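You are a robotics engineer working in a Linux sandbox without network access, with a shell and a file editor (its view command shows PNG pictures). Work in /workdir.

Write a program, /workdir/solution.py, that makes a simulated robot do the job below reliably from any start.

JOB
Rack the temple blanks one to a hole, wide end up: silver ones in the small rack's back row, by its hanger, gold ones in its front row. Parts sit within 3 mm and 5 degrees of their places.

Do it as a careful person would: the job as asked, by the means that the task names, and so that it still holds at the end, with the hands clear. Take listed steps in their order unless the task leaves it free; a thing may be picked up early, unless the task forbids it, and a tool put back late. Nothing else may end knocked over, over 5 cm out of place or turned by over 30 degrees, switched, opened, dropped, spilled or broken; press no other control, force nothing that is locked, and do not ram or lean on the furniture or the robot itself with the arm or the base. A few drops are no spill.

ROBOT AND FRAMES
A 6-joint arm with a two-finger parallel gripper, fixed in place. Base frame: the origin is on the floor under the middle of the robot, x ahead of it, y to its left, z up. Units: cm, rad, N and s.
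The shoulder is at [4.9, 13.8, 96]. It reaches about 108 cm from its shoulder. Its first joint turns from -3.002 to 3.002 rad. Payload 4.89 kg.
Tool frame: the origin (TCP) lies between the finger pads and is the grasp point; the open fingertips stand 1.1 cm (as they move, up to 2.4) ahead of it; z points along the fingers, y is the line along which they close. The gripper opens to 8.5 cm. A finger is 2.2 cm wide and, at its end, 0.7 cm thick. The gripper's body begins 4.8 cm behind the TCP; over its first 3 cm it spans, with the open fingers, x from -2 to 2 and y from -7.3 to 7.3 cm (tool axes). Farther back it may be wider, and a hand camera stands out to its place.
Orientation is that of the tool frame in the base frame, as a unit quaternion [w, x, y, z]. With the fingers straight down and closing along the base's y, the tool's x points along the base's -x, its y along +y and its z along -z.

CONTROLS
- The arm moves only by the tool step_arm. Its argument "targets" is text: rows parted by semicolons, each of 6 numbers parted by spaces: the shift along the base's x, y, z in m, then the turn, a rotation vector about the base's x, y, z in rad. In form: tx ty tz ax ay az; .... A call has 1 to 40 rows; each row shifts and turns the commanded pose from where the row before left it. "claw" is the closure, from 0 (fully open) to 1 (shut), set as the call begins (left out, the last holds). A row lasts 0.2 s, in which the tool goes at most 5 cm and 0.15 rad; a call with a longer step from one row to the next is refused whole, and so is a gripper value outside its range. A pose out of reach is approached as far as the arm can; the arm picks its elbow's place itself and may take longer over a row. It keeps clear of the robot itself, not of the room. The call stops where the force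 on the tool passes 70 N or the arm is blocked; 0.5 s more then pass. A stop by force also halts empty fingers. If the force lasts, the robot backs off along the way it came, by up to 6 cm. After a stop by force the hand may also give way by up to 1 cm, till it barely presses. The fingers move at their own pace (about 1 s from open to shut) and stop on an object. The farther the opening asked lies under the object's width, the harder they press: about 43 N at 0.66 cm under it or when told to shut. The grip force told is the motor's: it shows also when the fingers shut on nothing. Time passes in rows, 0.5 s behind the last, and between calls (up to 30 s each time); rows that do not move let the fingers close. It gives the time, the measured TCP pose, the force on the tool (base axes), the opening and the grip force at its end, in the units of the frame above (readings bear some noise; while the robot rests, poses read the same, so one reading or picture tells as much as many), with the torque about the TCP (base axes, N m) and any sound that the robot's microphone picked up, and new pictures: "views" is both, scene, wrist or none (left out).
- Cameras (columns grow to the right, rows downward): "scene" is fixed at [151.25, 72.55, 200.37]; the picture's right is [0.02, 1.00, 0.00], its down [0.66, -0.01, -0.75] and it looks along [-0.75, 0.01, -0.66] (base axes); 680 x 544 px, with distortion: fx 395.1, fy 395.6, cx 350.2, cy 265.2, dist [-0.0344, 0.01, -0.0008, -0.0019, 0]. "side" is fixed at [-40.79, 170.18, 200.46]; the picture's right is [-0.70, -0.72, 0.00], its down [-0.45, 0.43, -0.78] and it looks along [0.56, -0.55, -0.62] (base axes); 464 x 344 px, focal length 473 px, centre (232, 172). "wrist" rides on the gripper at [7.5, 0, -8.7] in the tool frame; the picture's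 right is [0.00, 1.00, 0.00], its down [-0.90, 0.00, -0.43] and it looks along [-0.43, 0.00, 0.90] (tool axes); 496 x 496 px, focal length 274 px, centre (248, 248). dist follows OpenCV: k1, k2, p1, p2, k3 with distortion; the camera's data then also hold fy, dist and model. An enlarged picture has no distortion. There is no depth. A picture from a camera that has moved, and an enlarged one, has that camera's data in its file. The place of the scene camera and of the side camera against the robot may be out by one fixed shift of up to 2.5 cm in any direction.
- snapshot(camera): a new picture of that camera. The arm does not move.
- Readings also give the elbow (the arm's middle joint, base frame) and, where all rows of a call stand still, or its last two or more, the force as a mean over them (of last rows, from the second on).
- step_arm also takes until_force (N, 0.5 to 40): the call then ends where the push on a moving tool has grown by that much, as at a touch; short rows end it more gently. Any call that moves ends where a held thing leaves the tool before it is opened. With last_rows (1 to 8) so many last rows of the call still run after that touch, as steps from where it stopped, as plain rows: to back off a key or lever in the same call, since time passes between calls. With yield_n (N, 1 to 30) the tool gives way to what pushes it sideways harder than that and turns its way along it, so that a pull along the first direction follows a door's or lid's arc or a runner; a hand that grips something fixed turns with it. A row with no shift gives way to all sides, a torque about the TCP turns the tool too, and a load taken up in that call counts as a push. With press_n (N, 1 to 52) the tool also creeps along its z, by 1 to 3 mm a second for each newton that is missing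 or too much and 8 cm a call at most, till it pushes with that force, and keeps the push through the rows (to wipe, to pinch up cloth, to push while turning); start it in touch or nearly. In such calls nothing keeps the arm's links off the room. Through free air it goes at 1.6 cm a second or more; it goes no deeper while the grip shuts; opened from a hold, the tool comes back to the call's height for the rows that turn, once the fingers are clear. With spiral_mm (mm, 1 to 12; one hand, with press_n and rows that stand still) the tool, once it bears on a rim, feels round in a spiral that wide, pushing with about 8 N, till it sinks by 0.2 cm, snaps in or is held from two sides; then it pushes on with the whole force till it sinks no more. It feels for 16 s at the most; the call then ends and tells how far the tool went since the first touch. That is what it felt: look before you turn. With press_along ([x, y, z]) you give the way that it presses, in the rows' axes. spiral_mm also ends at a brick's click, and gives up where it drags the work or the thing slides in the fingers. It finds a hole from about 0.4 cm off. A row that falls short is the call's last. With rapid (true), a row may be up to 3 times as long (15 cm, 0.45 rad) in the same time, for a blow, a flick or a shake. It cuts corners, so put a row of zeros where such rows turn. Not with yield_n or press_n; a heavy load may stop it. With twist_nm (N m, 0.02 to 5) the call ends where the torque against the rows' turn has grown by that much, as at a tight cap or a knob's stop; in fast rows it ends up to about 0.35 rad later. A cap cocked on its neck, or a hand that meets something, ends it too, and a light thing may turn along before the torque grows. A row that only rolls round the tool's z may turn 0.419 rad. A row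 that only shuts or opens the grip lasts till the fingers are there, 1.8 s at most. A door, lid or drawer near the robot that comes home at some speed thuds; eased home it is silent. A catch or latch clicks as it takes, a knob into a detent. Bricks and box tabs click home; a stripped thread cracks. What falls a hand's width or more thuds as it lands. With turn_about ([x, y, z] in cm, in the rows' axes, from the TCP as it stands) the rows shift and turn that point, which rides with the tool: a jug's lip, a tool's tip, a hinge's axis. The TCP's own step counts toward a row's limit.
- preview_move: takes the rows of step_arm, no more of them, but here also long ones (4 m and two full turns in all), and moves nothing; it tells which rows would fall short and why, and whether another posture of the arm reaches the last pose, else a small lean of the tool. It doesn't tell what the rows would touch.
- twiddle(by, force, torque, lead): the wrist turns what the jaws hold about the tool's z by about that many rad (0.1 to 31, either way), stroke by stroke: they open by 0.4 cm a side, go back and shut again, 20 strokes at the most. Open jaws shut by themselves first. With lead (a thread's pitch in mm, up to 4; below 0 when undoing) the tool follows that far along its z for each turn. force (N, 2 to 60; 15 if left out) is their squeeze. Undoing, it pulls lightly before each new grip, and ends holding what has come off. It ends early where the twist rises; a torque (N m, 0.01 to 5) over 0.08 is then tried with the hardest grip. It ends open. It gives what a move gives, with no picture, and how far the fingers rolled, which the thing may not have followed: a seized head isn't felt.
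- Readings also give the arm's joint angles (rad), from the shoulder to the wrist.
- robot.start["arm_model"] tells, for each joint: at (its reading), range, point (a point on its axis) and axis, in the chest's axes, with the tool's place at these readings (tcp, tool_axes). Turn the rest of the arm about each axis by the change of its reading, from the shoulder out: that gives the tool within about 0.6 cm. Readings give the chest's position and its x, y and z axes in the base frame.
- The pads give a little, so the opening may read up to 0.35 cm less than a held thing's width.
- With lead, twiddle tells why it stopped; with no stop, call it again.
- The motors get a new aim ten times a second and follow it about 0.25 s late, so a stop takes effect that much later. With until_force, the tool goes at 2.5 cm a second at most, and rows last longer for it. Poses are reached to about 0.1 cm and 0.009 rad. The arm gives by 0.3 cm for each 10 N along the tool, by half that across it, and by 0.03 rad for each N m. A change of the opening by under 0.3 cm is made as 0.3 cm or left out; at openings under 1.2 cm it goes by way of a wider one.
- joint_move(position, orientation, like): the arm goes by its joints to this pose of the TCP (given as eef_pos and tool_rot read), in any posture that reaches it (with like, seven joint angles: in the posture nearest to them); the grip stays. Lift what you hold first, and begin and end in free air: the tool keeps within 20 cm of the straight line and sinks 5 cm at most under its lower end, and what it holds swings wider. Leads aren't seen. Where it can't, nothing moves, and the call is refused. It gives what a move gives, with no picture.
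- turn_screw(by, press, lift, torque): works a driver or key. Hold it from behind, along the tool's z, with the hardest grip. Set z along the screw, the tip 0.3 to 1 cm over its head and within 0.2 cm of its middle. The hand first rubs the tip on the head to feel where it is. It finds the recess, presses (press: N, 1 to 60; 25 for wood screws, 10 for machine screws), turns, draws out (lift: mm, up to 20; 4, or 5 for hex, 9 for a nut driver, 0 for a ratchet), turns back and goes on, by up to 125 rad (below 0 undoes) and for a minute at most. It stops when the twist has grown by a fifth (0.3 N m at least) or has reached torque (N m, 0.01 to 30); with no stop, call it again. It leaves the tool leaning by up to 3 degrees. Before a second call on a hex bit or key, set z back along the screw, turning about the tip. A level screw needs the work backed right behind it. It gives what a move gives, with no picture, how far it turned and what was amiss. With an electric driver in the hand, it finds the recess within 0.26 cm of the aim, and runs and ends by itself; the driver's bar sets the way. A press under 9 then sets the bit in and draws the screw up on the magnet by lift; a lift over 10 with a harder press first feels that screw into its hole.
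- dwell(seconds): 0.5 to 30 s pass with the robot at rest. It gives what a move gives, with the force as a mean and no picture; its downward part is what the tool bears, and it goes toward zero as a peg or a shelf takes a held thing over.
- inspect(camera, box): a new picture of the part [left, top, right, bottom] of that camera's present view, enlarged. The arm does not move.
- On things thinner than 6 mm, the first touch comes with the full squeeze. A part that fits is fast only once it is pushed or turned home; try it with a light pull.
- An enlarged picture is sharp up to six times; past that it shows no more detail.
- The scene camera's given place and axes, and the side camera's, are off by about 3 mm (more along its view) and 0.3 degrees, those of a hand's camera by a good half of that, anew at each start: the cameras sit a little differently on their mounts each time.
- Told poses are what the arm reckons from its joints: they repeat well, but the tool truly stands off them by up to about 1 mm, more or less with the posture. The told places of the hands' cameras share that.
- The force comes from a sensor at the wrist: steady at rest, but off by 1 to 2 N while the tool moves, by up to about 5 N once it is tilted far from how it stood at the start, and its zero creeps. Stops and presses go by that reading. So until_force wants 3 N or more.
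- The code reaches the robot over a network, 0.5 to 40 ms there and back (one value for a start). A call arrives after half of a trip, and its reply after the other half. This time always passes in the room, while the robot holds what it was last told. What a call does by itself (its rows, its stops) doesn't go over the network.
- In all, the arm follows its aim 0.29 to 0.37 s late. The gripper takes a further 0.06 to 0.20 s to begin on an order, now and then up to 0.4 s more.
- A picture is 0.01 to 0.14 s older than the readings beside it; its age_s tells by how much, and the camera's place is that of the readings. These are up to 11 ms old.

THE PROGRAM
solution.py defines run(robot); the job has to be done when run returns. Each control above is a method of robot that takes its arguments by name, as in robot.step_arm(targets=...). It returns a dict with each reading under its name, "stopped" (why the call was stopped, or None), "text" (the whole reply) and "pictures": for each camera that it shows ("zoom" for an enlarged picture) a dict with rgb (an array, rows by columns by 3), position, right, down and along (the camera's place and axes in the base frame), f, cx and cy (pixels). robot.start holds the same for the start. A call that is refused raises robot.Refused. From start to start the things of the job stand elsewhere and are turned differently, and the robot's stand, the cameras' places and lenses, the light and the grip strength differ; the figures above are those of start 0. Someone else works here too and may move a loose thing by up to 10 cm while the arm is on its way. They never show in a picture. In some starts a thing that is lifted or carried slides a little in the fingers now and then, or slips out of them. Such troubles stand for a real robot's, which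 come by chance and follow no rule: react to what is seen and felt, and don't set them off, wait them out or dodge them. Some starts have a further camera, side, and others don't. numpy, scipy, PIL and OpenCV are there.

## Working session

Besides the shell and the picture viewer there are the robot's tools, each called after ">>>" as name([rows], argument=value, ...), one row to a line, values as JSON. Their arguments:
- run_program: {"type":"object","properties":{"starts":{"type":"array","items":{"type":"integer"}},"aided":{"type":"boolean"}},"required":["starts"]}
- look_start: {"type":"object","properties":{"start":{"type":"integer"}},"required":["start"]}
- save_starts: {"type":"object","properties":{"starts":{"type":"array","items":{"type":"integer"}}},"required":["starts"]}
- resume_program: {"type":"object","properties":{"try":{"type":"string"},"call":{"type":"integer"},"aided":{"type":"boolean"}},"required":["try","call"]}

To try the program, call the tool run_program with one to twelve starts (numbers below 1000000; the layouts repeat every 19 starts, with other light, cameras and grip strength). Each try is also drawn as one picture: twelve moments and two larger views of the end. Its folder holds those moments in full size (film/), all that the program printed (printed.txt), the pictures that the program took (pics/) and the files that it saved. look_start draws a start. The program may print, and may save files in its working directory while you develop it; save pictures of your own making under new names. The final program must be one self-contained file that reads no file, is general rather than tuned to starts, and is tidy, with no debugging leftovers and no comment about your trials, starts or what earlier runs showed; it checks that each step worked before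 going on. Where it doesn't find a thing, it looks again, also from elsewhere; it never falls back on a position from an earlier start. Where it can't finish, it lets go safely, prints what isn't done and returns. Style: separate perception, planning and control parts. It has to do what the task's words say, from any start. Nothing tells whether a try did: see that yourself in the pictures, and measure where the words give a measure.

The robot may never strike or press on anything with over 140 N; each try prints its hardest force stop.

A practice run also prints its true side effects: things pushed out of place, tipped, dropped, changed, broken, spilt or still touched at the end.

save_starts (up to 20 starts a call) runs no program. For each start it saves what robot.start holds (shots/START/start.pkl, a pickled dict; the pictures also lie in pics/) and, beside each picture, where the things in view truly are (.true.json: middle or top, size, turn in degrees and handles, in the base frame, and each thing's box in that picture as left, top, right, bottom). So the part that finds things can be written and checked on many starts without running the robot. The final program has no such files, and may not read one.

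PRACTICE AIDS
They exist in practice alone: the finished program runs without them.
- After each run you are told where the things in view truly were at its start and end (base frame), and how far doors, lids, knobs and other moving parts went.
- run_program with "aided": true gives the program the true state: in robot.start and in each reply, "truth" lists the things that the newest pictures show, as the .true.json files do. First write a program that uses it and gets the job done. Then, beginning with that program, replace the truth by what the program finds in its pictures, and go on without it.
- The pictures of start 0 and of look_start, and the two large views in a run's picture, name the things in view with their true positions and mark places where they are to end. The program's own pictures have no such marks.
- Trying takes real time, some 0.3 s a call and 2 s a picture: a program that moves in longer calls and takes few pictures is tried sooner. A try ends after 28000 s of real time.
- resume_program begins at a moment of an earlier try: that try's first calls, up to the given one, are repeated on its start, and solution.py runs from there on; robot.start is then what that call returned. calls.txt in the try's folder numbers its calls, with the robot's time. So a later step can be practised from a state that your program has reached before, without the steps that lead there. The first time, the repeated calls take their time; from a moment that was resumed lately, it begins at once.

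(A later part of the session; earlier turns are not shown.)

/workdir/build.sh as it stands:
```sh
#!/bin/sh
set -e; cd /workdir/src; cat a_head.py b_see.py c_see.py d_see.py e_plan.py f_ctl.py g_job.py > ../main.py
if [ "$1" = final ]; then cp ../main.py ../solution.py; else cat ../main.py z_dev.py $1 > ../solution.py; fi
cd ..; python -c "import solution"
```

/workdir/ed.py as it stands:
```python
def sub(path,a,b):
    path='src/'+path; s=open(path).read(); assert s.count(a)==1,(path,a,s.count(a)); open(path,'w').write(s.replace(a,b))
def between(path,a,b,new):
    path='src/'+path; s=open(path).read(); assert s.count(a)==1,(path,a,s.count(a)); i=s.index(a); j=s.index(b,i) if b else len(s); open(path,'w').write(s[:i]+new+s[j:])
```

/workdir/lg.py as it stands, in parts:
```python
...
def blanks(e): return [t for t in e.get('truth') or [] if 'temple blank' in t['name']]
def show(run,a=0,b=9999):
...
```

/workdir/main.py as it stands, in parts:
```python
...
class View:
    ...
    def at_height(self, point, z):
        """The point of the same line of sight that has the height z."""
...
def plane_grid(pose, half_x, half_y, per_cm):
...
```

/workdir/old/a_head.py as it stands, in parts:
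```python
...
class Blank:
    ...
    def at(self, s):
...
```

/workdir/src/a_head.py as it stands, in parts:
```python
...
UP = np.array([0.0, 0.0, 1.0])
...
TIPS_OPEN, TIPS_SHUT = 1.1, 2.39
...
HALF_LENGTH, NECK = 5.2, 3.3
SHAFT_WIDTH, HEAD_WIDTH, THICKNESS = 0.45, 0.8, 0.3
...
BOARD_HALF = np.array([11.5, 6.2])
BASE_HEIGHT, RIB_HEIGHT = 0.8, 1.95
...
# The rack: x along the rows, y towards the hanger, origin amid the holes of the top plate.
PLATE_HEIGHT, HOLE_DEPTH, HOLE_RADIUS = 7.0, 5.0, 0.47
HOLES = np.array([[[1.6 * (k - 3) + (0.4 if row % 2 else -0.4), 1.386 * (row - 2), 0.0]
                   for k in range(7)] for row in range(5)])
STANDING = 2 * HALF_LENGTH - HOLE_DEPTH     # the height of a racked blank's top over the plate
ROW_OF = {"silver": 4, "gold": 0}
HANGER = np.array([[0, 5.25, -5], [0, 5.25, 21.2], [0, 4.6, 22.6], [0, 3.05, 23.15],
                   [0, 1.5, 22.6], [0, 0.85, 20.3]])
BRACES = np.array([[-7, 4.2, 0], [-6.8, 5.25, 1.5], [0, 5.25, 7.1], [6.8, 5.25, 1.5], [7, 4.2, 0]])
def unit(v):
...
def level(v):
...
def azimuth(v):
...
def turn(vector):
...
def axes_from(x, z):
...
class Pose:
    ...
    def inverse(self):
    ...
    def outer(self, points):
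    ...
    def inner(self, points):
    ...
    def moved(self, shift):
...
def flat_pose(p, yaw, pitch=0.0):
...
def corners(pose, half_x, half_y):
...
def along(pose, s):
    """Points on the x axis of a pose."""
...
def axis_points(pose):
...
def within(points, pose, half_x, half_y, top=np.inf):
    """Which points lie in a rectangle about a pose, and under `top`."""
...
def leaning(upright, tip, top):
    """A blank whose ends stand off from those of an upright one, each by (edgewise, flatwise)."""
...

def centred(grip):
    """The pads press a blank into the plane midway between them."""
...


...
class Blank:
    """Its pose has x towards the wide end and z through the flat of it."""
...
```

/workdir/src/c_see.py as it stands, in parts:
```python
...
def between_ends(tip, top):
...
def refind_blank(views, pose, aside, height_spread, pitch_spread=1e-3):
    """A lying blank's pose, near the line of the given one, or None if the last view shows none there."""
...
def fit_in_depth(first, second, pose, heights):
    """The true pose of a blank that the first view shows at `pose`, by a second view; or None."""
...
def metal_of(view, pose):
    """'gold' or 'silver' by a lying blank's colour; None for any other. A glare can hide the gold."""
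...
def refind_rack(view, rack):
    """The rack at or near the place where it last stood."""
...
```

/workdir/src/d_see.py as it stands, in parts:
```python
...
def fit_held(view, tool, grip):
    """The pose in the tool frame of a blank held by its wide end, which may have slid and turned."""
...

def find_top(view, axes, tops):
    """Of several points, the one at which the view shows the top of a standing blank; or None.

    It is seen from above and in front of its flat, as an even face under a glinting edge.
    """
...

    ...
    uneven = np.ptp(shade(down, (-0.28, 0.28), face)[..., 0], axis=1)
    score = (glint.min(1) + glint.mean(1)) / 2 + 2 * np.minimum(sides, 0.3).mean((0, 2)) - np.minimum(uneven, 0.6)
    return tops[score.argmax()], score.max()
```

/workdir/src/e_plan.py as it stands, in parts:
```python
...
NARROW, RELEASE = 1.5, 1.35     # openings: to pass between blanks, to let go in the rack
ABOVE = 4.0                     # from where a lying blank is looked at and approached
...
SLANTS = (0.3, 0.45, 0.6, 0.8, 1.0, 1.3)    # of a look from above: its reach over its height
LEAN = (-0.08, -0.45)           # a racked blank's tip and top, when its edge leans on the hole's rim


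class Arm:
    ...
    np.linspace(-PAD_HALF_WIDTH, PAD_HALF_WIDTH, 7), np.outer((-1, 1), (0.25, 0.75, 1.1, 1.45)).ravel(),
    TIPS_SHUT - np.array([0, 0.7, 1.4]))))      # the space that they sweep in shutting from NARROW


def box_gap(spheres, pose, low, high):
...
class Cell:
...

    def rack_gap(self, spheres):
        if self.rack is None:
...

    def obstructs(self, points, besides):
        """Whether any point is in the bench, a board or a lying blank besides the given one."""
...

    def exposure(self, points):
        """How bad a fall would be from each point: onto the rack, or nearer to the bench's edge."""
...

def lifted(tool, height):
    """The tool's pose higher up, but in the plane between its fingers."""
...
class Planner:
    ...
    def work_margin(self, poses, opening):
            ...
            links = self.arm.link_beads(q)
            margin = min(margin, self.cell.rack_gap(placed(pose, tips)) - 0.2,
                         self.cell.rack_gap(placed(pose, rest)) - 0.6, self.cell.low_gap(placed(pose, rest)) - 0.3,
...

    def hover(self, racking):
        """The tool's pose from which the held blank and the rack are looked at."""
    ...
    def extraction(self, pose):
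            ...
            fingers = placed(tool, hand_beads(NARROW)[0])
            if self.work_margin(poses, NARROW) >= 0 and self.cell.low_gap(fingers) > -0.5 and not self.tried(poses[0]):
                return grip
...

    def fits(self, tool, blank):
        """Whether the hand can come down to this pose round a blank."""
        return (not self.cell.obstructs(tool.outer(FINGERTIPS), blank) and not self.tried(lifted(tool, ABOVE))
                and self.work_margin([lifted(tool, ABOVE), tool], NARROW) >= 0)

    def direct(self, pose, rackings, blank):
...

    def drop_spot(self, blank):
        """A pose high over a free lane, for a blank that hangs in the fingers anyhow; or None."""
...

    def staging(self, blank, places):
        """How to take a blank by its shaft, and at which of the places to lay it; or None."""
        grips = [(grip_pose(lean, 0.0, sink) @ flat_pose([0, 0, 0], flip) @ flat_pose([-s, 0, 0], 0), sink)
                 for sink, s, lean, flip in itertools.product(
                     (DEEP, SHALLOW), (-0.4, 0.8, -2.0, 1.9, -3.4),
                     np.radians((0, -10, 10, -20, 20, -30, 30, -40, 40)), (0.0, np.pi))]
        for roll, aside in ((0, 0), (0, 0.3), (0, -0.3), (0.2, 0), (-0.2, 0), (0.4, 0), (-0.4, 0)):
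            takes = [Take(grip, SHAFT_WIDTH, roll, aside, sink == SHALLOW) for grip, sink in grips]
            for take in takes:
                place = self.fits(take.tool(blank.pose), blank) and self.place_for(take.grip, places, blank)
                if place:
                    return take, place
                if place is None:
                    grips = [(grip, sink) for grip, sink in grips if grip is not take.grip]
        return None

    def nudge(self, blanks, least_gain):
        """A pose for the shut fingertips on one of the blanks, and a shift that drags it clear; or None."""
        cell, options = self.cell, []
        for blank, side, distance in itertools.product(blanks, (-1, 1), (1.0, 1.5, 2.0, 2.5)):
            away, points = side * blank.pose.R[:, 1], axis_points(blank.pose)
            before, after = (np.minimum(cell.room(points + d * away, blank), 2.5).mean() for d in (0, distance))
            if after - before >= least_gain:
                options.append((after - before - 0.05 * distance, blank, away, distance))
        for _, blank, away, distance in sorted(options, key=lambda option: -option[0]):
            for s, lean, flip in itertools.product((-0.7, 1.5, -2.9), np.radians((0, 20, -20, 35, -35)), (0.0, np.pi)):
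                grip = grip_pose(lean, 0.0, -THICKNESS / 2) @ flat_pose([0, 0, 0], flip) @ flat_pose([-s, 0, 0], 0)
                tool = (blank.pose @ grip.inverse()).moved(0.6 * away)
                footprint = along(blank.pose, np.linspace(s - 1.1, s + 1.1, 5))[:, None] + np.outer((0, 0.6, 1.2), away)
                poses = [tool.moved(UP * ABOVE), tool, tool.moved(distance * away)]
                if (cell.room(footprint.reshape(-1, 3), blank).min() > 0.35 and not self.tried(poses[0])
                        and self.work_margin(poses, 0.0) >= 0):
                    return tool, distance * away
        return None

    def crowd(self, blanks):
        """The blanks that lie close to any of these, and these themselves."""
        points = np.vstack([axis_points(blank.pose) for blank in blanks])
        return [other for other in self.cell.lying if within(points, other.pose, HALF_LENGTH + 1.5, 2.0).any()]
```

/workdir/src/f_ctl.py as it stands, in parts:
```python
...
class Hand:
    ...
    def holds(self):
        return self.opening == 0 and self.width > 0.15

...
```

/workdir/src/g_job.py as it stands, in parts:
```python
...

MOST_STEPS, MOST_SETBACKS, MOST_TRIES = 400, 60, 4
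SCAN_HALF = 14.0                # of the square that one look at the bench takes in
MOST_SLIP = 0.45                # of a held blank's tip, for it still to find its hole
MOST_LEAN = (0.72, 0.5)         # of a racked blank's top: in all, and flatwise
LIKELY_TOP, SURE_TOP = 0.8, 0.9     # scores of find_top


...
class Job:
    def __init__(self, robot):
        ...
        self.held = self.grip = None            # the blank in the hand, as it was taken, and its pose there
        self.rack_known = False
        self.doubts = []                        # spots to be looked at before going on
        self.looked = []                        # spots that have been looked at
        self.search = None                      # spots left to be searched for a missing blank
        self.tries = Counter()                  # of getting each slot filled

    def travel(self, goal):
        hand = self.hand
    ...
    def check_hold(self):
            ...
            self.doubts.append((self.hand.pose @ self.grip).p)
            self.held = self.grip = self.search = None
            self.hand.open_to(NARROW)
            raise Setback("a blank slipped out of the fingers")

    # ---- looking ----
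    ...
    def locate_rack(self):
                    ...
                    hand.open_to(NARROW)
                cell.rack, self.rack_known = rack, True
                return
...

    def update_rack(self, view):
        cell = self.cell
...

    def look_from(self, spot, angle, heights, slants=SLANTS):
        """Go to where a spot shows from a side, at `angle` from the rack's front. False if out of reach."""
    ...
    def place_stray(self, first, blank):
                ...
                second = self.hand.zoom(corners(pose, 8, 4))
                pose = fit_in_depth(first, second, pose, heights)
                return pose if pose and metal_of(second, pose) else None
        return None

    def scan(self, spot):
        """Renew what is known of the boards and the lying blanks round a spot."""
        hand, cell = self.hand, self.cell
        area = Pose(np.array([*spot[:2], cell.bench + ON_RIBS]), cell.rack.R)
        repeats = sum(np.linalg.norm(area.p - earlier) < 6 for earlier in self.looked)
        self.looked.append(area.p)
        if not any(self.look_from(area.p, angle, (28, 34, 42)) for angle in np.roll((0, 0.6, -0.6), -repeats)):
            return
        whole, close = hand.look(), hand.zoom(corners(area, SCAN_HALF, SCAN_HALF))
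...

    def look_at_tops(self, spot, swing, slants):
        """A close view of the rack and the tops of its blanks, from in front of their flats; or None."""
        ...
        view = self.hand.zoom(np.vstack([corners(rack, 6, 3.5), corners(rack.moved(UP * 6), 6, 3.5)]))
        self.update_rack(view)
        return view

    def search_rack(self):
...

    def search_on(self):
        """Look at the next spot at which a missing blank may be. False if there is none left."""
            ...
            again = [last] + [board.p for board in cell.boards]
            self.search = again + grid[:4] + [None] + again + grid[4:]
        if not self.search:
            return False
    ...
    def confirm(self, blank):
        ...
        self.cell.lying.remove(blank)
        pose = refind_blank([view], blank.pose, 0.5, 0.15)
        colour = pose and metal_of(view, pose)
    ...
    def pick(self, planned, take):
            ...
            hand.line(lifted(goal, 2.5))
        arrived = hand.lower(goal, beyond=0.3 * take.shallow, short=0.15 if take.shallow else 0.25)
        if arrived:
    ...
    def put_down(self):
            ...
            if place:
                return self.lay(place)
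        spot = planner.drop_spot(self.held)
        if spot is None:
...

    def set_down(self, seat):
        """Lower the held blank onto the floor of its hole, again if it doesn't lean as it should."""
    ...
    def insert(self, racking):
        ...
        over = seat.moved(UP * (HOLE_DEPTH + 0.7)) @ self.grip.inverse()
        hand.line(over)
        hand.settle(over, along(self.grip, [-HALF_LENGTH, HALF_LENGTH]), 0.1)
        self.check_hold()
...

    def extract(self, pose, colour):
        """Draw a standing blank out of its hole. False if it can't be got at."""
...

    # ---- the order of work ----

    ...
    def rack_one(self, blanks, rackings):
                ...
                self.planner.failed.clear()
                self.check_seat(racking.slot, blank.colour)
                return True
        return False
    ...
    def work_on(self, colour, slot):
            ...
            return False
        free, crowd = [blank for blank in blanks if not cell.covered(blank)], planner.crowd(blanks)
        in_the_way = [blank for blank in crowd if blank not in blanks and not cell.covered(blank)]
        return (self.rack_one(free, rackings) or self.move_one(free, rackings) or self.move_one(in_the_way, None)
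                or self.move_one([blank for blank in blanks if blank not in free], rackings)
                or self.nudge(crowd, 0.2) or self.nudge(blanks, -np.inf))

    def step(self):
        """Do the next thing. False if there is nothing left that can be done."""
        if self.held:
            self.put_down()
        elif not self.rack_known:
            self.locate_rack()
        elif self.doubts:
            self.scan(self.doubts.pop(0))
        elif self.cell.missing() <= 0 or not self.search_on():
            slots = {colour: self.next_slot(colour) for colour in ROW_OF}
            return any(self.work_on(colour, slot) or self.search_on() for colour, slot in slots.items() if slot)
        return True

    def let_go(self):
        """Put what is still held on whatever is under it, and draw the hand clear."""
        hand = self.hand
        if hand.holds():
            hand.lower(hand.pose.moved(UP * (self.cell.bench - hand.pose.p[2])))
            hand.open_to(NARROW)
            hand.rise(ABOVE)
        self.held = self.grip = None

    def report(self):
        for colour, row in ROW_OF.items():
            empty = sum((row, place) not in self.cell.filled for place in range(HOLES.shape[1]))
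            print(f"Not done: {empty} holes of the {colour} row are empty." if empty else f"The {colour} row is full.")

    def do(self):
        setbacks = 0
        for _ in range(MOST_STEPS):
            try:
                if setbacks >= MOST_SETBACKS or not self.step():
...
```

```bash
cd /workdir && python lg.py 012_start46 52 55; python lg.py 012_start46 79 87; python rt.py 012_start46 100 2>&1 | tail; cat gp.py | head -30
```

```text
52 step settle/insert t97.7 [81.13 52.21 94.43] F[0.8, 0.1, -1.1] w0.77  held [0.05 0.01 0.14] tilt 2/2
53 step lower/set_down t100.2 [81.17 52.23 90.33] F[1.0, -0.3, 1.6] w0.0 stopped in row 11: the held thing left the tool; the command held [-1.65 -0.07  0.2 ] tilt 4/2
54 step open_to/check_hold t101.3 [81.16 52.23 90.31] F[1.0, -0.3, -0.3] w1.47 
55 step travel/look_from t104.9 [ 78.62  48.09 105.18] F[0.3, 0.2, -0.8] w1.47 
79 step travel/look_from t134.1 [72.7  54.3  97.52] F[0.5, -0.1, -0.2] w1.47 
80 insp zoom/look_at_tops
81 step travel/extract t136.1 [77.72 52.49 89.66] F[1.1, 0.1, -0.6] w1.47 
82 step open_to/extract t137.0 [77.72 52.48 89.64] F[0.8, 0.1, -0.7] w1.47 
83 step extract/search_rack t139.5 [80.78 52.08 88.65] F[0.4, -0.5, -0.2] w1.47 
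84 step open_to/extract t140.8 [80.79 52.13 88.69] F[0.1, 1.9, -0.3] w0.79 
85 step extract/search_rack t144.1 [80.82 52.09 95.53] F[1.0, 0.2, -1.3] w0.77  held [-0.04  0.02 -0.24] tilt 1/0
86 step travel/lay t149.8 [44.18 63.32 83.73] F[1.3, -0.7, -0.5] w0.77  held [ 0.03  0.07 -0.16] tilt 89/90
87 step lower/lay t152.9 [44.19 63.33 79.89] F[0.9, -0.9, 1.1] w0.77 stopped in row 12: the force on the tool changed by as much  held [-0.05  0.01 -0.13] tilt 90/90
2 [53.05 57.45 94.24] [0.76 0.53 1.74 2.9  1.73 1.92] | hand 15.2 #206/245 box [-22.  -8.   4.] | links 24.1 #40/41 box [-22. -21.  19.]
2 [52.06 58.1  93.79] [0.76 0.52 1.74 2.87 1.7  2.02] | hand 16.5 #210/245 box [-23.  -9.   4.] | links 24.4 #40/41 box [-22. -21.  19.]
2 [51.08 58.76 93.33] [0.76 0.52 1.73 2.84 1.66 2.12] | hand 17.7 #213/245 box [-25.  -9.   4.] | links 24.7 #40/41 box [-23. -21.  18.]
2 [50.09 59.42 92.88] [0.77 0.52 1.73 2.81 1.63 2.22] | hand 18.9 #216/245 box [-26. -10.   4.] | links 25.0 #40/41 box [-24. -21.  18.]
2 [49.1  60.08 92.42] [0.77 0.53 1.72 2.78 1.59 2.32] | hand 20.1 #218/245 box [-27. -11.   4.] | links 25.3 #40/41 box [-25. -21.  18.]
2 [48.12 60.73 91.97] [0.78 0.53 1.72 2.75 1.56 2.42] | hand 21.2 #15/245 box [-25. -16.   7.] | links 25.6 #40/41 box [-26. -21.  17.]
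2 [47.13 61.39 91.52] [0.78 0.53 1.71 2.73 1.52 2.52] | hand 22.2 #55/245 box [-26. -16.   8.] | links 25.9 #40/41 box [-26. -21.  17.]
2 [46.15 62.05 91.06] [0.79 0.54 1.7  2.7  1.49 2.61] | hand 23.1 #118/245 box [-25. -17.  11.] | links 26.2 #40/41 box [-27. -21.  17.]
2 [45.16 62.71 90.61] [0.79 0.55 1.69 2.67 1.45 2.71] | hand 23.6 #122/245 box [-25. -17.  12.] | links 26.6 #40/41 box [-28. -21.  16.]
2 [44.18 63.37 90.15] [0.8  0.55 1.68 2.64 1.42 2.81] | hand 23.9 #125/245 box [-24. -18.  13.] | links 26.9 #40/41 box [-29. -21.  16.]
from lg import *
import pickle
def setup(run):
    d,J=L(run); st=dict(J['start']); return d,J,Arm(st)
def cell_at(log,n):
    e=log[n-1]; cell=Cell(); cell.rack=Pose(*map(np.array,e['rack'])); cell.bench=cell.rack.p[2]-7
    cell.filled={(r,k):s for r,k,s in e['filled']}
    f=next(x for x in log[n-1::-1] if 'boards' in x)
    cell.boards=[Pose(*map(np.array,b)) for b in f['boards']]
    return cell
if __name__=='__main__':
    d,J,arm=setup(sys.argv[1]); log=J['log']
    for e in log[int(sys.argv[2])-1:int(sys.argv[3])]:
        rk=next((t for t in e.get('truth') or [] if 'rack' in t['name']),None)
        if not e['eef_pos']: print(e['n'],'rack',rk and (rk['centre'],rk['yaw'])); continue
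        cell=cell_at(log,e['n']); T=tool(e); q=np.array(e['joint angles'])[JOINTS]; tips,rest=hand_beads(e['width']); links=arm.link_beads(q)
        cb=cell.boards; cell.boards=[]; cell.bench=0
        print(e['n'],e['who'][:2],'rack gaps',*[f'{cell.rack_gap(s):.1f}' for s in (placed(T,tips),placed(T,rest),links)],'blank gaps',*[f'{cell.low_gap(s):.1f}' for s in (placed(T,tips),placed(T,rest),links)],q)
```

```bash
cd /workdir && cp -r src old/src_013 && cat > tmp/e1.py <<'E'
import sys; sys.path.insert(0,'/workdir')
from ed import *
# ---- geometry / perception
sub('a_head.py','''PLATE_HEIGHT, HOLE_DEPTH, HOLE_RADIUS = 7.0, 5.0, 0.47
''','''PLATE_HALF = np.array([7.5, 4.7])
PLATE_HEIGHT, HOLE_DEPTH, HOLE_RADIUS = 7.0, 5.0, 0.47
''')
sub('a_head.py','''def centred(grip):''','''def resting(upright, top):
    """A blank in a hole that leans on the rim, with its top off an upright one's by (edgewise, flatwise)."""
    rim = top * min(1.0, (HOLE_RADIUS - SHAFT_WIDTH / 2) / (np.linalg.norm(top) + 1e-9))
    return leaning(upright, top + (rim - top) * 2 * HALF_LENGTH / STANDING, top)


def centred(grip):''')
sub('d_see.py' if 'def find_top' in open('src/d_see.py').read() else 'c_see.py','''def find_top(view, axes, tops):
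    """Of several points, the one at which the view shows the top of a standing blank; or None.
''','''def top_scores(view, axes, tops):
    """How much each point looks like the top of a standing blank; about 1 for a clear one.
''')
f='d_see.py' if 'def top_scores' in open('src/d_see.py').read() else 'c_see.py'
sub(f,'''    score = (glint.min(1) + glint.mean(1)) / 2 + 2 * np.minimum(sides, 0.3).mean((0, 2)) - np.minimum(uneven, 0.6)
    return tops[score.argmax()], score.max()
''','''    return (glint.min(1) + glint.mean(1)) / 2 + 2 * np.minimum(sides, 0.3).mean((0, 2)) - np.minimum(uneven, 0.6)
''')
# ---- planning
P='e_plan.py'
sub(P,'''LEAN = (-0.08, -0.45)           # a racked blank's tip and top, when its edge leans on the hole's rim
''','''LEAN = (-0.08, -0.45)           # a racked blank's tip and top, when its edge leans on the hole's rim
MOST_LEAN = (0.72, 0.5)         # of a racked blank's top: in all, and flatwise
''')
sub(P,'''    TIPS_SHUT - np.array([0, 0.7, 1.4]))))      # the space that they sweep in shutting from NARROW
''','''    TIPS_SHUT - np.array([0, 0.7, 1.4]))))      # the space that they sweep in shutting from NARROW
SHUT_FINGERTIPS = FINGERTIPS * [1, 0.48, 1]
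''')
between(P,'    def rack_gap(self, spheres):','    def obstructs(','''    def rack_gap(self, spheres, top=0.2):
        """The clearance to the rack, whose top plate is taken to end at `top`."""
        if self.rack is None:
            return (spheres[:, 2] - spheres[:, 3]).min() - (self.bench + PLATE_HEIGHT + HANGER[:, 2].max())
        hanger, braces = self.rack.outer(HANGER), self.rack.outer(BRACES)
        return min(box_gap(spheres, self.rack, [*-PLATE_HALF, -PLATE_HEIGHT], [*PLATE_HALF, top]),
                   box_gap(spheres, self.rack, [-7.6, -6.2, -PLATE_HEIGHT], [7.6, 7.4, 1.2 - PLATE_HEIGHT]),
                   rod_gap(spheres, hanger[:-1], hanger[1:], 0.38), rod_gap(spheres, braces[:-1], braces[1:], 0.25))

    def racked_gap(self, spheres):
        feet = np.array([self.hole(slot) for slot in self.filled])
        return rod_gap(spheres, feet, feet + UP * (STANDING - 0.4), 0.5) if self.filled else np.inf

    def low_gap(self, spheres):
        """The clearance to the bench, the boards with the blanks on them, and the racked blanks."""
        return min((spheres[:, 2] - spheres[:, 3]).min() - self.bench, self.racked_gap(spheres),
                   *(box_gap(spheres, board, [*-BOARD_HALF, 0], [*BOARD_HALF, RIB_HEIGHT + THICKNESS])
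                     for board in self.boards))

    def floor(self, point):
        """The height of the flat surface under a point."""
        if within(point, self.rack, *PLATE_HALF) and point[2] > self.rack.p[2] - 1.5:
            return self.rack.p[2]
        return self.bench + BASE_HEIGHT * any(within(point, board, *BOARD_HALF - 0.5) for board in self.boards)

''')
sub(P,'''    def exposure(self, points):''','''    def lets_slide(self, blank, shift):
        """Whether a blank can be shifted without meeting anything or nearing the bench's edge."""
        now = axis_points(blank.pose)
        swept = np.vstack([now + t * unit(shift) for t in np.arange(0.8, np.linalg.norm(shift) + 0.3, 0.3)])
        before, after = (self.rack_gap(np.column_stack([p, np.zeros(len(p))]), -0.3) for p in (now, swept))
        return (not self.obstructs(swept + 0.1 * UP, blank) and after > min(before, 0.3) - 0.05
                and self.exposure(swept).max() <= max(self.exposure(now).max(), 2.0))

    def exposure(self, points):''')
sub(P,'''def lifted(tool, height):''','''def shaft_grip(lean, s, sink, flip):
    """A grip at `s` on the shaft; with a flip of half a turn the wide end is on the camera's side."""
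    return grip_pose(lean, 0.0, sink) @ flat_pose([0, 0, 0], flip) @ flat_pose([-s, 0, 0], 0)


# Fingers that stand square on a surface ride over a blank that lies on it, so each of these leans.
SHAFT_GRIPS = [(shaft_grip(lean, s, sink, flip), sink == SHALLOW) for sink, s, lean, flip in itertools.product(
    (DEEP, SHALLOW), (-0.4, 0.8, -2.0, 1.9, -3.4), np.radians((-12, 12, -20, 20, -30, 30, -40, 40)), (0, np.pi))]


def stands_well(lean):
    return (np.linalg.norm(lean, axis=-1) < MOST_LEAN[0]) & (np.abs(lean[..., 1]) < MOST_LEAN[1])


def lifted(tool, height):''')
sub(P,'self.cell.rack_gap(placed(pose, tips)) - 0.2,','self.cell.rack_gap(placed(pose, tips), -0.3) - 0.2,')
sub(P,'''    def hover(self, racking):''','''    def unclaimed(self, tops, besides):
        """Those of the points that are not at the top of a racked blank besides the given one."""
        for slot, swing in self.cell.filled.items():
            if slot != besides:
                tops = tops[np.linalg.norm(tops - along(self.seat(slot, swing), HALF_LENGTH), axis=1) > 0.7]
        return tops

    def hover(self, racking):''')
sub(P,'''self.cell.low_gap(fingers) > -0.5 and''','''self.cell.racked_gap(fingers) > -0.5 and''')
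sub(P,'''        return (not self.cell.obstructs(tool.outer(FINGERTIPS), blank) and not self.tried(lifted(tool, ABOVE))
                and self.work_margin([lifted(tool, ABOVE), tool], NARROW) >= 0)
''','''        return self.admits([lifted(tool, ABOVE), tool], FINGERTIPS, NARROW, blank)
''')
sub(P,'''    def fits(self, tool, blank):''','''    def admits(self, poses, fingertips, opening, blank):
        """Whether the hand can go through these poses and touch nothing but a blank."""
        points = np.vstack([pose.outer(fingertips) for pose in poses[1:]])
        return (not self.cell.obstructs(points, blank) and not self.tried(poses[0])
                and self.cell.racked_gap(np.column_stack([points, np.full(len(points), 0.6)])) > 0
                and self.work_margin(poses, opening) >= 0)

    def fits(self, tool, blank):''')
between(P,'    def drop_spot(self','    def crowd(','''    def staging(self, blank, places):
        """How to take a blank by its shaft, and at which of the places to lay it; or None."""
        grips = SHAFT_GRIPS
        for roll, aside in ((0, 0), (0, 0.3), (0, -0.3), (0.2, 0), (-0.2, 0), (0.4, 0), (-0.4, 0)):
            for take in [Take(grip, SHAFT_WIDTH, roll, aside, shallow) for grip, shallow in grips]:
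                if self.fits(take.tool(blank.pose), blank):
                    place = self.place_for(take.grip, places, blank)
                    if place:
                        return take, place
                    grips = [(grip, shallow) for grip, shallow in grips if grip is not take.grip]
        return None

    def shove_pose(self, blank, shift):
        """A pose for the shut fingertips behind a blank or else on it, to shift it sideways; or None."""
        away = unit(shift)
        down = axes_from(level(blank.pose.R[:, 0]), -UP)
        tilts = [0 * UP] + [lean * axis for lean in np.radians((20, 35, 50)) for axis in (np.cross(UP, away), away, -away)]
        for behind, s, tilt, quarters in itertools.product((True, False), (0.4, -1.8, 2.4), tilts, range(4)):
            axes = turn(tilt) @ down @ turn(UP * quarters * np.pi / 2)
            points = SHUT_FINGERTIPS @ axes.T
            lowest = points[points[:, 2] < points[:, 2].min() + 0.01]
            reach = lowest @ away - (lowest @ away).mean()
            offset = (-reach.max() - 0.65, -SHALLOW) if behind else (reach.max() - 0.1, THICKNESS / 2)
            tool = Pose(along(blank.pose, s) - lowest.mean(0) + offset[0] * away + offset[1] * UP, axes)
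            poses = [tool.moved(UP * ABOVE)] + [tool.moved(t * shift) for t in (0, 0.5, 1)]
            if self.admits(poses, SHUT_FINGERTIPS, 0.0, blank):
                return tool, behind
        return None

    def shove(self, blanks, to_take):
        """How to shift one of the blanks, if `to_take` then to where it can be taken; or None."""
        for distance, blank, side in itertools.product((1.5, 2.5, 4.0, 6.0), blanks, (-1, 1)):
            shift = side * distance * level(blank.pose.R[:, 1])
            tools = (blank.pose.moved(shift) @ grip.inverse() for grip, _ in SHAFT_GRIPS)
            if self.cell.lets_slide(blank, shift) and (not to_take or any(self.fits(tool, blank) for tool in tools)):
                way = self.shove_pose(blank, shift)
                if way:
                    return (*way, shift)
        return None

''')
sub('f_ctl.py','self.width > 0.15','self.width > 0.1')
# ---- job
G='g_job.py'
sub(G,'''MOST_LEAN = (0.72, 0.5)         # of a racked blank's top: in all, and flatwise
LIKELY_TOP, SURE_TOP = 0.8, 0.9     # scores of find_top
''','''LIKELY_TOP, SURE_TOP = 0.8, 0.9     # of top_scores
MIDDLE_SLOT, USUAL_SWING = (2, 3), 0.9
''')
sub(G,'''        self.rack_known = False
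        self.doubts = [] ''','''        self.rack_known = self.rack_checked = False
        self.leans = {}                         # of the racked blanks' tops, as last seen
        self.unseen = set()                     # slots from beside which the rack didn't show
        self.doubts = [] ''')
sub(G,'''            self.held = self.grip = self.search = None
            self.hand.open_to(NARROW)
''','''            self.held = self.grip = self.search = None
            self.rack_checked = False
            self.hand.open_to(NARROW)
''')
sub(G,'cell.rack, self.rack_known = rack, True','cell.rack, self.rack_known, self.rack_checked = rack, True, False')
between(G,'    def update_rack(self','    def look_from(','''    def update_rack(self, view, tolerance):
        """Renew the rack's pose if a view shows it off by more than the tolerance. False if it doesn't show."""
        rack = refind_rack(view, self.cell.rack)
        if rack:
            shift = np.linalg.norm((rack.outer(HOLES) - self.cell.rack.outer(HOLES))[..., :2], axis=-1).max()
            if shift > 1.0:
                self.rack_known = False
                raise Setback("the rack is not where it was")
            if shift > tolerance:
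                self.cell.rack = rack
        return bool(rack)

''')
sub(G,'''                pose = fit_in_depth(first, second, pose, heights)
                return pose if pose and metal_of(second, pose) else None
        return None
''','''                pose = fit_in_depth(first, second, pose, heights)
                return self.grounded(first, pose) if pose and metal_of(second, pose) else None
        return None

    def grounded(self, view, pose):
        """A blank's pose with its ends on the surface, where they seem near it; None if it is racked."""
        cell = self.cell
        if within(pose.p, cell.rack, *PLATE_HALF) and abs(pose.R[2, 0]) > 0.8:
            return None
        return between_ends(*(view.at_height(end, cell.floor(end) + THICKNESS / 2) if end[2] < cell.floor(end) + 0.35
                              else end for end in along(pose, [-HALF_LENGTH, HALF_LENGTH])))
''')
between(G,'    def look_at_tops(self','    def search_on(','''    def look_at_tops(self, slot, swing, slants):
        """A close view of the rack and the tops of its blanks, from in front of their flats; or None."""
        rack = self.cell.rack
        if not self.look_from(self.cell.hole(slot) + UP * 2.0, -swing, (15, 18), slants):
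            return None
        view = self.hand.zoom(np.vstack([corners(rack, 6, 3.5), corners(rack.moved(UP * 6), 6, 3.5)]))
        return view if self.update_rack(view, 0.0) else None

    def lean_of(self, view, slot):
        """How far a racked blank's top stands off its hole's axis, edgewise and flatwise; or None."""
        upright = self.planner.upright(slot, self.cell.filled[slot])
        middle = along(upright, HALF_LENGTH)
        tops = self.planner.unclaimed(plane_grid(flat_pose(middle, 0), 1.4, 1.4, 25).reshape(-1, 3), slot)
        tops = tops[np.linalg.norm(tops - middle, axis=1) < 1.4]
        leans = upright.inner(tops)[:, 1:]
        scores = top_scores(view, upright.R, tops) + 0.04 * stands_well(leans)
        return leans[scores.argmax()] if scores.max() > LIKELY_TOP else None

    def check_rack(self):
        """See how the racked blanks stand. All but the last can be hidden, so for them two views must agree."""
        filled = self.cell.filled
        unsure, suspects = list(filled)[::-1], {}
        last = unsure[:1]
        for slants in ((1.1, 0.9, 1.4), (0.8, 0.65, 1.6), (1.3, 0.95)):
            aim = unsure[0] if unsure else MIDDLE_SLOT
            view = self.look_at_tops(aim, filled.get(aim, USUAL_SWING), slants)
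            for slot in unsure[:] if view else []:
                lean = self.lean_of(view, slot)
                if lean is None:
                    if slot not in last and slot not in suspects:
                        unsure.remove(slot)
                elif stands_well(lean) or slot in last or np.linalg.norm(lean - suspects.get(slot, np.inf)) < 0.3:
                    self.leans[slot] = lean
                    unsure.remove(slot)
                else:
                    suspects[slot] = lean
            if view and not unsure:
                break
        self.rack_checked = True

    def search_rack(self):
        """Look for a blank that has fallen into a hole, and draw it out."""
        cell, planner = self.cell, self.planner
        for swing in (USUAL_SWING, 0.0, -USUAL_SWING):
            view = self.look_at_tops(MIDDLE_SLOT, swing, (1.1, 0.9, 1.4))
            if view:
                tops = planner.unclaimed(plane_grid(cell.rack.moved(UP * STANDING), 6.5, 4.0, 16).reshape(-1, 3), None)
                scores = top_scores(view, planner.upright(MIDDLE_SLOT, swing).R, tops)
                top = tops[scores.argmax()]
                slot = min((slot for slot in np.ndindex(HOLES.shape[:2]) if slot not in cell.filled),
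                           key=lambda slot: np.linalg.norm(cell.hole(slot) - top))
                upright = planner.upright(slot, swing)
                if scores.max() > SURE_TOP and self.extract(upright, upright.inner(top)[1:], "silver"):
                    return

''')
sub(G,'''            self.search = again + grid[:4] + [None] + again + grid[4:]
''','''            in_rack = [None] if within(last, cell.rack, *PLATE_HALF) else []
            self.search = in_rack + again + grid[:4] + [None] + again + grid[4:]
''')
sub(G,'pose = refind_blank([view], blank.pose, 0.5, 0.15)','pose = refind_blank([view], blank.pose, 0.5, 0.04)')
between(G,'        arrived = hand.lower(goal, beyond=0.3 * take.shallow','    def set_down(','''        if hand.lower(goal, beyond=0.3 * take.shallow, short=0.35 if take.shallow else 0.25):
            if not take.shallow:
                hand.settle(goal, [[0, 0, TIPS_SHUT]], 0.2)
            hand.open_to(0)
        on_edge = hand.holds() and hand.width < THICKNESS + 0.02
        if not on_edge and not (hand.holds() and -0.13 < hand.width - take.width < 0.05):
            paired = hand.holds() and hand.width > take.width
            hand.open_to(NARROW)
            hand.line(lifted(hand.pose, ABOVE))
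            self.doubts.append(blank.pose.p)
            if paired:
                self.shove([blank], to_take=False)
            raise Setback("a blank could not be gripped")
        planner.failed.remove(above)
        if len(planner.crowd([blank])) > 1:
            self.doubts.append(blank.pose.p)
        cell.lying.remove(blank)
        self.held, self.grip = blank, centred(hand.pose.inverse() @ rolled(blank.pose, take.roll))
        hand.rise(ABOVE)
        self.check_hold()
        if on_edge:
            self.tip_over()
            raise Setback("a blank lay on its edge")

    def shove(self, blanks, to_take):
        """Shift one of the blanks aside with the fingertips. False if that isn't possible."""
        hand, way = self.hand, self.planner.shove(blanks, to_take)
        if way:
            tool, behind, shift = way
            self.travel(tool.moved(UP * ABOVE))
            self.planner.failed.append(tool.moved(UP * ABOVE))
            self.doubts.append(tool.p + shift)
            hand.open_to(0)
            if hand.lower(tool, beyond=0.4, short=0.5):
                hand.line(hand.pose.moved(shift + 0.5 * behind * unit(shift)), 0.4, until_force=12)
            hand.rise(ABOVE)
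            hand.open_to(NARROW)
        return bool(way)

    def lay(self, place, grip):
        """Lay the held blank down as if it were held by `grip`; an end that hangs lower gives way."""
        hand = self.hand
        goal = place @ grip.inverse()
        self.travel(lifted(goal, ABOVE + place.p[2] - axis_points(goal @ self.grip)[:, 2].min()))
        arrived = hand.lower(goal, beyond=0.05, short=0.3)
        self.check_hold()
        pose = hand.pose @ grip
        hand.open_to(NARROW)
        if arrived and grip is self.grip and self.cell.on_ribs(place):
            self.cell.lying.append(Blank(flat_pose([*pose.p[:2], place.p[2]], azimuth(pose.R[:, 0])), self.held.colour))
        else:
            self.doubts.append(place.p)
        self.held = self.grip = None
        hand.line(lifted(hand.pose, ABOVE))

    def tip_over(self):
        """Lay a blank that is held by its flats so aslant that it falls onto one of them."""
        places = [rolled(lane, roll).moved(UP * 0.35) for lane in self.planner.lanes(self.held) for roll in (0.75, -0.75)]
        place = self.planner.place_for(self.grip, places, None)
        if place:
            self.lay(place, self.grip)

    def put_down(self):
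        """Lay the blank in the hand on a board, if possible where it can be racked from."""
        planner, slot = self.planner, self.next_slot(self.held.colour)
        for grip, rackings in itertools.product((self.grip, HEAD_GRIPS[0]), (slot and planner.rackings(slot), None)):
            place = planner.place_for(grip, planner.places(rackings, self.held), None)
            if place:
                return self.lay(place, grip)
        raise Setback("there is no place to lay a blank")

    def check_grip(self, racking):
        """Look at the held blank by the rack, and once more from higher up if it seems to have slipped."""
        hand, sags = self.hand, {}
        for again in (False, True):
            if again:
                hand.rise(2.5)
                self.check_hold()
            grip = fit_held(hand.zoom(corners(hand.pose @ self.grip, 7, 1)), hand.pose, self.grip)
            sags[grip] = -along(self.grip.inverse() @ grip, -HALF_LENGTH)[2]
            if sags[grip] < MOST_SLIP * (1 if self.tries[racking.slot] < MOST_TRIES else 3):
                return
        self.grip = min(sags, key=sags.get)
        raise Setback("a blank has turned in the fingers")

''')
sub(G,'''        self.update_rack(view)
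        self.tries[racking.slot] += 1
''','''        if not self.update_rack(view, 0.2) and racking.slot not in self.unseen:
            self.unseen.add(racking.slot)
            self.rack_known = False
            raise Setback("the rack does not show")
        self.tries[racking.slot] += 1
''')
sub(G,'''        hand.line(over)
''','''        self.rack_checked = False
        hand.line(over)
''')
between(G,'    def extract(self','    # ---- the order of work','''    def extract(self, upright, lean, colour):
        """Draw a standing blank out of its hole. False if it can't be got at."""
        hand, pose = self.hand, resting(upright, lean)
        grip = self.planner.extraction(pose)
        if grip is None:
            return False
        goal = pose @ grip.inverse()
        before = goal.moved(pose.R[:, 2] * 3 + UP)
        self.travel(before)
        self.rack_checked = False
        hand.open_to(NARROW)
        if hand.line(goal, 0.4, until_force=3.5):
            hand.open_to(0)
        if not hand.holds():
            hand.open_to(NARROW)
            hand.line(before, 1.0)
            return False
        self.held, self.grip = Blank(pose, colour), centred(hand.pose.inverse() @ pose)
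        hand.follow([[upright.moved(UP * height) @ self.grip.inverse()] for height in (0.5, HOLE_DEPTH + HOVER)], 0.6)
        return True

    def unrack(self, colour):
        """Draw out the last blank of a row. False if there is none, or it can't be got at."""
        filled = self.cell.filled
        slot = min((slot for slot in filled if slot[0] == ROW_OF[colour]), default=None)
        if slot:
            swing = filled.pop(slot)
            try:
                if self.extract(self.planner.upright(slot, swing), self.leans.get(slot, np.array([LEAN[1], 0])), colour):
                    self.leans.pop(slot, None)
            finally:
                if not self.held:
                    filled[slot] = swing
        return bool(self.held)

''')
sub(G,'''                self.check_seat(racking.slot, blank.colour)
''','')
sub(G,'self.lay(place)\n                return True','self.lay(place, take.grip)\n                return True')
between(G,'        free, crowd = [blank','    def let_go(','''        free, crowd = [blank for blank in blanks if not cell.covered(blank)], planner.crowd(blanks)
        in_the_way = [blank for blank in crowd if blank not in blanks and not cell.covered(blank)]
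        return (self.rack_one(free, rackings) or self.move_one(free, rackings) or self.move_one(in_the_way, None)
                or self.move_one([blank for blank in blanks if not cell.on_ribs(blank.pose)], None)
                or self.shove(crowd, to_take=True) or self.shove(blanks, to_take=False))

    def askew(self):
        return [slot for slot, lean in self.leans.items() if not stands_well(lean)]

    def work_towards(self, slot):
        """Take out an askew blank, or one of those that stand in the way of that."""
        print("A blank stands askew in its hole.")
        if not any(self.unrack(colour) for colour, row in ROW_OF.items() if row <= slot[0]):
            self.tries[slot] += 2

    def step(self):
        """Do the next thing. False if there is nothing left that can be done."""
        cell = self.cell
        askew = [slot for slot in self.askew() if self.tries[slot] < 2 * MOST_TRIES]
        if self.held:
            self.put_down()
        elif not self.rack_known:
            self.locate_rack()
        elif not self.rack_checked:
            self.check_rack()
        elif self.doubts:
            self.scan(self.doubts.pop(0))
        elif askew:
            self.work_towards(askew[0])
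        elif cell.missing() <= 0 or not self.search_on():
            slots = {colour: self.next_slot(colour) for colour in ROW_OF}
            if not slots["silver"]:
                cell.lying = [Blank(blank.pose, "gold") for blank in cell.lying]
            return any(self.work_on(colour, slot) or self.search_on() for colour, slot in slots.items() if slot)
        return True

''')
sub(G,'''else f"The {colour} row is full.")
''','''else f"The {colour} row is full.")
        if self.askew():
            print(f"Not done: {len(self.askew())} racked blanks stand askew.")
''')
E
python tmp/e1.py && ./build.sh && cat t_plan.py
```

```text
import glob,sys,pickle,json,time
from main import *
np.set_printoptions(precision=2,suppress=True,linewidth=200)
def truth(s):
    T={}
    for cam in ('scene','side','wrist'):
        t=json.load(open(f'shots/{s}/pics/000_{cam}.true.json'))
        t=t if isinstance(t,list) else t.get('things',t)
        for x in t:
            if 'centre' in x: T[(x['name'],tuple(x['centre']))]=x
    return list(T.values())
def world(s):
    st=pickle.load(open(f'shots/{s}/start.pkl','rb')); T=truth(s); cell=Cell()
    cell.lying=[Blank(flat_pose(x['centre'],np.radians(x['yaw']+90)),x['name'].split()[0]) for x in T if 'temple blank' in x['name']]
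    R=turn(UP*np.radians(-45)); cell.lying.sort(key=lambda b:b.pose.p@R[:,0])
    for g in (cell.lying[:7],cell.lying[7:]):
        p=np.mean([b.pose.p for b in g],0); a=azimuth(np.mean([b.pose.R[:,0] for b in g],0))
        cell.boards.append(flat_pose([*(p-0.25*heading(a))[:2],76],a-np.pi/2))
    p=np.mean([b.p for b in cell.boards],0)+5*R[:,1]
    for f in glob.glob('runs/*/log.json'):
        if int(f.split('start')[1].split('/')[0])%19==s:
            r=[e['rack'] for e in json.load(open(f))['log'] if 'rack' in e]
            if r: p=np.array(r[0][0]); break
    cell.rack=Pose(np.array([*p[:2],83.]),R)
    return st,cell,Planner(Arm(st),cell)
if __name__=='__main__':
  for s in map(int,sys.argv[1:]):
    st,cell,pl=world(s); out=''; t0=time.time(); q=np.array(st['joint angles'])[JOINTS]; n0=len(cell.lying); onr=sum(cell.on_ribs(b.pose) for b in cell.lying); expo=[]
    def go(goal,op,grip=None):
        global q,out
        way=goal and pl.route(q,goal,op,grip)
        if not way: out+='!'; 
        elif grip:
            P=np.array([(p@grip).p for l in way for p in l]); expo.append([within(P,cell.rack,8,5).sum()*2,cell.rack.inner(P)[:,1].min()])
        if goal: q=pl.arm.solve(goal)
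    for b in cell.boards:
        for a in (0,0.6,-0.6): out+='.' if pl.viewpoint(b.p+2*UP,turn(UP*a)@cell.rack.R[:,1],1.5,(28,34,42)) else 'v'
    for colour,row in ROW_OF.items():
        for k in range(6,-1,-1):
            slot=(row,k); rk=pl.rackings(slot); out+=' '
            for it in range(2):
                bl=sorted((b for b in cell.lying if b.colour==colour),key=lambda b:np.linalg.norm(b.pose.p))
                d=next(((b,w) for b in bl if (w:=pl.direct(b.pose,rk,b))),None)
                if d: break
                d2=next(((b,w) for b in bl if (w:=pl.staging(b,pl.places(rk,b)))),None)
                if not d2: out+='X'; break
                b,(take,place)=d2; out+='s'+('h' if take.shallow else '')+('r' if take.roll else '')
                go(take.tool(b.pose).moved(UP*ABOVE),1.5); cell.lying.remove(b); go((place@take.grip.inverse()).moved(UP*ABOVE),0.4,take.grip); cell.lying.append(Blank(place,colour))
            if d:
                b,w=d; go(Take(w.grip,0.8).tool(b.pose).moved(UP*ABOVE),1.5); cell.lying.remove(b); go(pl.hover(w),0.76,w.grip)
                seat=pl.seat(slot,w.swing); cell.filled[slot]=w.swing; q=pl.arm.solve((seat@w.grip.inverse()).moved(seat.R[:,2]*4+UP),q)
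                up=pl.upright(slot,w.swing); out+=str(len(rk))
                if q is None: out+='Q'; q=pl.arm.solve(pl.hover(w))
                go(pl.viewpoint(along(up,2.0),-up.R[:,2],1.35,(15,18),(1.1,0.9,1.4)),1.35)
    print(s,n0,onr,out,round(time.time()-t0),np.mean(expo,0),np.min(expo,0)[1].round(),flush=True)
```

```bash
cd /workdir && python - <<'E'
from ed import *
G='g_job.py'
sub(G,'self.lay(place, take.grip)','self.lay(place, self.grip)')
sub(G,'MOST_STEPS, MOST_SETBACKS, MOST_TRIES = 400, 60, 4','MOST_STEPS, MOST_SETBACKS, MOST_SHOVES, MOST_TRIES = 500, 60, 15, 4')
sub(G,'''        hand, way = self.hand, self.planner.shove(blanks, to_take)
        if way:
''','''        hand, way = self.hand, self.shoves < MOST_SHOVES and self.planner.shove(blanks, to_take)
        if way:
            self.shoves += 1
''')
sub(G,'''        self.tries = Counter()                  # of getting each slot filled
''','''        self.tries = Counter()                  # of getting each slot filled
        self.shoves = 0
''')
E
./build.sh; cat > t_sg.py <<'E'
from t_plan import *
for s in range(19):
    st,cell,pl=world(s); out=''
    for ng in (0,3,7):
        out+=' |'
        for k in range(6,-1,-1):
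            cell.filled={(0,j):np.radians(55) for j in range(7-ng,7)}; cell.filled.update({(4,j):np.radians(50) for j in range(k+1,7)})
            r=pl.rackings((4,k)); e=pl.extraction(resting(pl.upright((4,k),r[0].swing if r else 0.87),np.array([-0.45,0])))
            out+=' '+str(len(r))+('e' if e else '-')
    cell.filled={(4,j):np.radians(50) for j in range(7)}; out+=' G'
    for k in range(6,-1,-1):
        r=pl.rackings((0,k)); up=pl.upright((0,k),r[0].swing)
        out+=' '+''.join('e' if pl.extraction(resting(up,np.array(l))) else '-' for l in ((-.45,0),(-1,0),(1,0),(0,1),(0,-1)))
        cell.filled[(0,k)]=r[0].swing
    print(s,out,flush=True)
E
time python t_sg.py
```

```text
0  | 5e 6e 6e 6e 6e 6e 6e | 0e 2e 4e 6e 6e 6e 6e | 0- 0e 0e 0e 0e 2e 4e G eeeee eeeee eeeee eeeee eeeee eeeee eeeee
1  | 5e 6e 6e 6e 6e 6e 6e | 0e 2e 4e 6e 6e 6e 6e | 0- 0e 0e 0e 0e 2e 4e G eeeee eeeee eeeee eeeee eeeee eeeee eeeee
2  | 5e 6e 6e 6e 6e 6e 6e | 0e 2e 4e 6e 6e 6e 6e | 0- 0e 0e 0e 0e 2e 4e G eeeee eeeee eeeee eeeee eeeee eeeee eeeee
3  | 5e 6e 6e 6e 6e 6e 6e | 0e 2e 4e 6e 6e 6e 6e | 0- 0e 0e 0e 0e 2e 4e G eeeee eeeee eeeee eeeee eeeee eeeee eeeee
4  | 5e 6e 6e 6e 6e 6e 6e | 0e 2e 4e 6e 6e 6e 6e | 0- 0e 0e 0e 0e 2e 4e G eeeee eeeee eeeee eeeee eeeee eeeee eeeee
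5  | 5e 6e 6e 6e 6e 6e 6e | 0e 2e 4e 6e 6e 6e 6e | 0- 0e 0e 0e 0e 2e 4e G eeeee eeeee eeeee eeeee eeeee eeeee eeeee
6  | 5e 6e 6e 6e 6e 6e 6e | 0e 2e 4e 6e 6e 6e 6e | 0- 0e 0e 0e 0e 2e 4e G eeeee eeeee eeeee eeeee eeeee eeeee eeeee
7  | 5e 6e 6e 6e 6e 6e 6e | 0e 2e 4e 6e 6e 6e 6e | 0- 0e 0e 0e 0e 2e 4e G eeeee eeeee eeeee eeeee eeeee eeeee eeeee
8  | 5e 6e 6e 6e 6e 6e 6e | 0e 2e 4e 6e 6e 6e 6e | 0- 0e 0e 0e 0e 2e 4e G eeeee eeeee eeeee eeeee eeeee eeeee eeeee
9  | 5e 6e 6e 6e 6e 6e 6e | 0e 2e 4e 6e 6e 6e 6e | 0- 0e 0e 0e 0e 2e 4e G eeeee eeeee eeeee eeeee eeeee eeeee eeeee
10  | 5e 6e 6e 6e 6e 6e 6e | 0e 2e 4e 6e 6e 6e 6e | 0- 0e 0e 0e 0e 2e 4e G eeeee eeeee eeeee eeeee eeeee eeeee eeeee
11  | 5e 6e 6e 6e 6e 6e 6e | 0e 2e 4e 6e 6e 6e 6e | 0- 0e 0e 0e 0e 2e 4e G eeeee eeeee eeeee eeeee eeeee eeeee eeeee
12  | 5e 6e 6e 6e 6e 6e 6e | 0e 2e 4e 6e 6e 6e 6e | 0- 0e 0e 0e 0e 2e 4e G eeeee eeeee eeeee eeeee eeeee eeeee eeeee
13  | 5e 6e 6e 6e 6e 6e 6e | 0e 2e 4e 6e 6e 6e 6e | 0- 0e 0e 0e 0e 2e 4e G eeeee eeeee eeeee eeeee eeeee eeeee eeeee
14  | 5e 6e 6e 6e 6e 6e 6e | 0e 2e 4e 6e 6e 6e 6e | 0- 0e 0e 0e 0e 2e 4e G eeeee eeeee eeeee eeeee eeeee eeeee eeeee
15  | 5e 6e 6e 6e 6e 6e 6e | 0e 2e 4e 6e 6e 6e 6e | 0- 0e 0e 0e 0e 2e 4e G eeeee eeeee eeeee eeeee eeeee eeeee eeeee
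16  | 5e 6e 6e 6e 6e 6e 6e | 0e 2e 4e 6e 6e 6e 6e | 0- 0e 0e 0e 0e 2e 4e G eeeee eeeee eeeee eeeee eeeee eeeee eeeee
17  | 5e 6e 6e 6e 6e 6e 6e | 0e 2e 4e 6e 6e 6e 6e | 0- 0e 0e 0e 0e 2e 4e G eeeee eeeee eeeee eeeee eeeee eeeee eeeee
18  | 5e 6e 6e 6e 6e 6e 6e | 0e 2e 4e 6e 6e 6e 6e | 0- 0e 0e 0e 0e 2e 4e G eeeee eeeee eeeee eeeee eeeee eeeee eeeee
real	0m54.118s
user	0m52.317s
sys	0m0.166s
```

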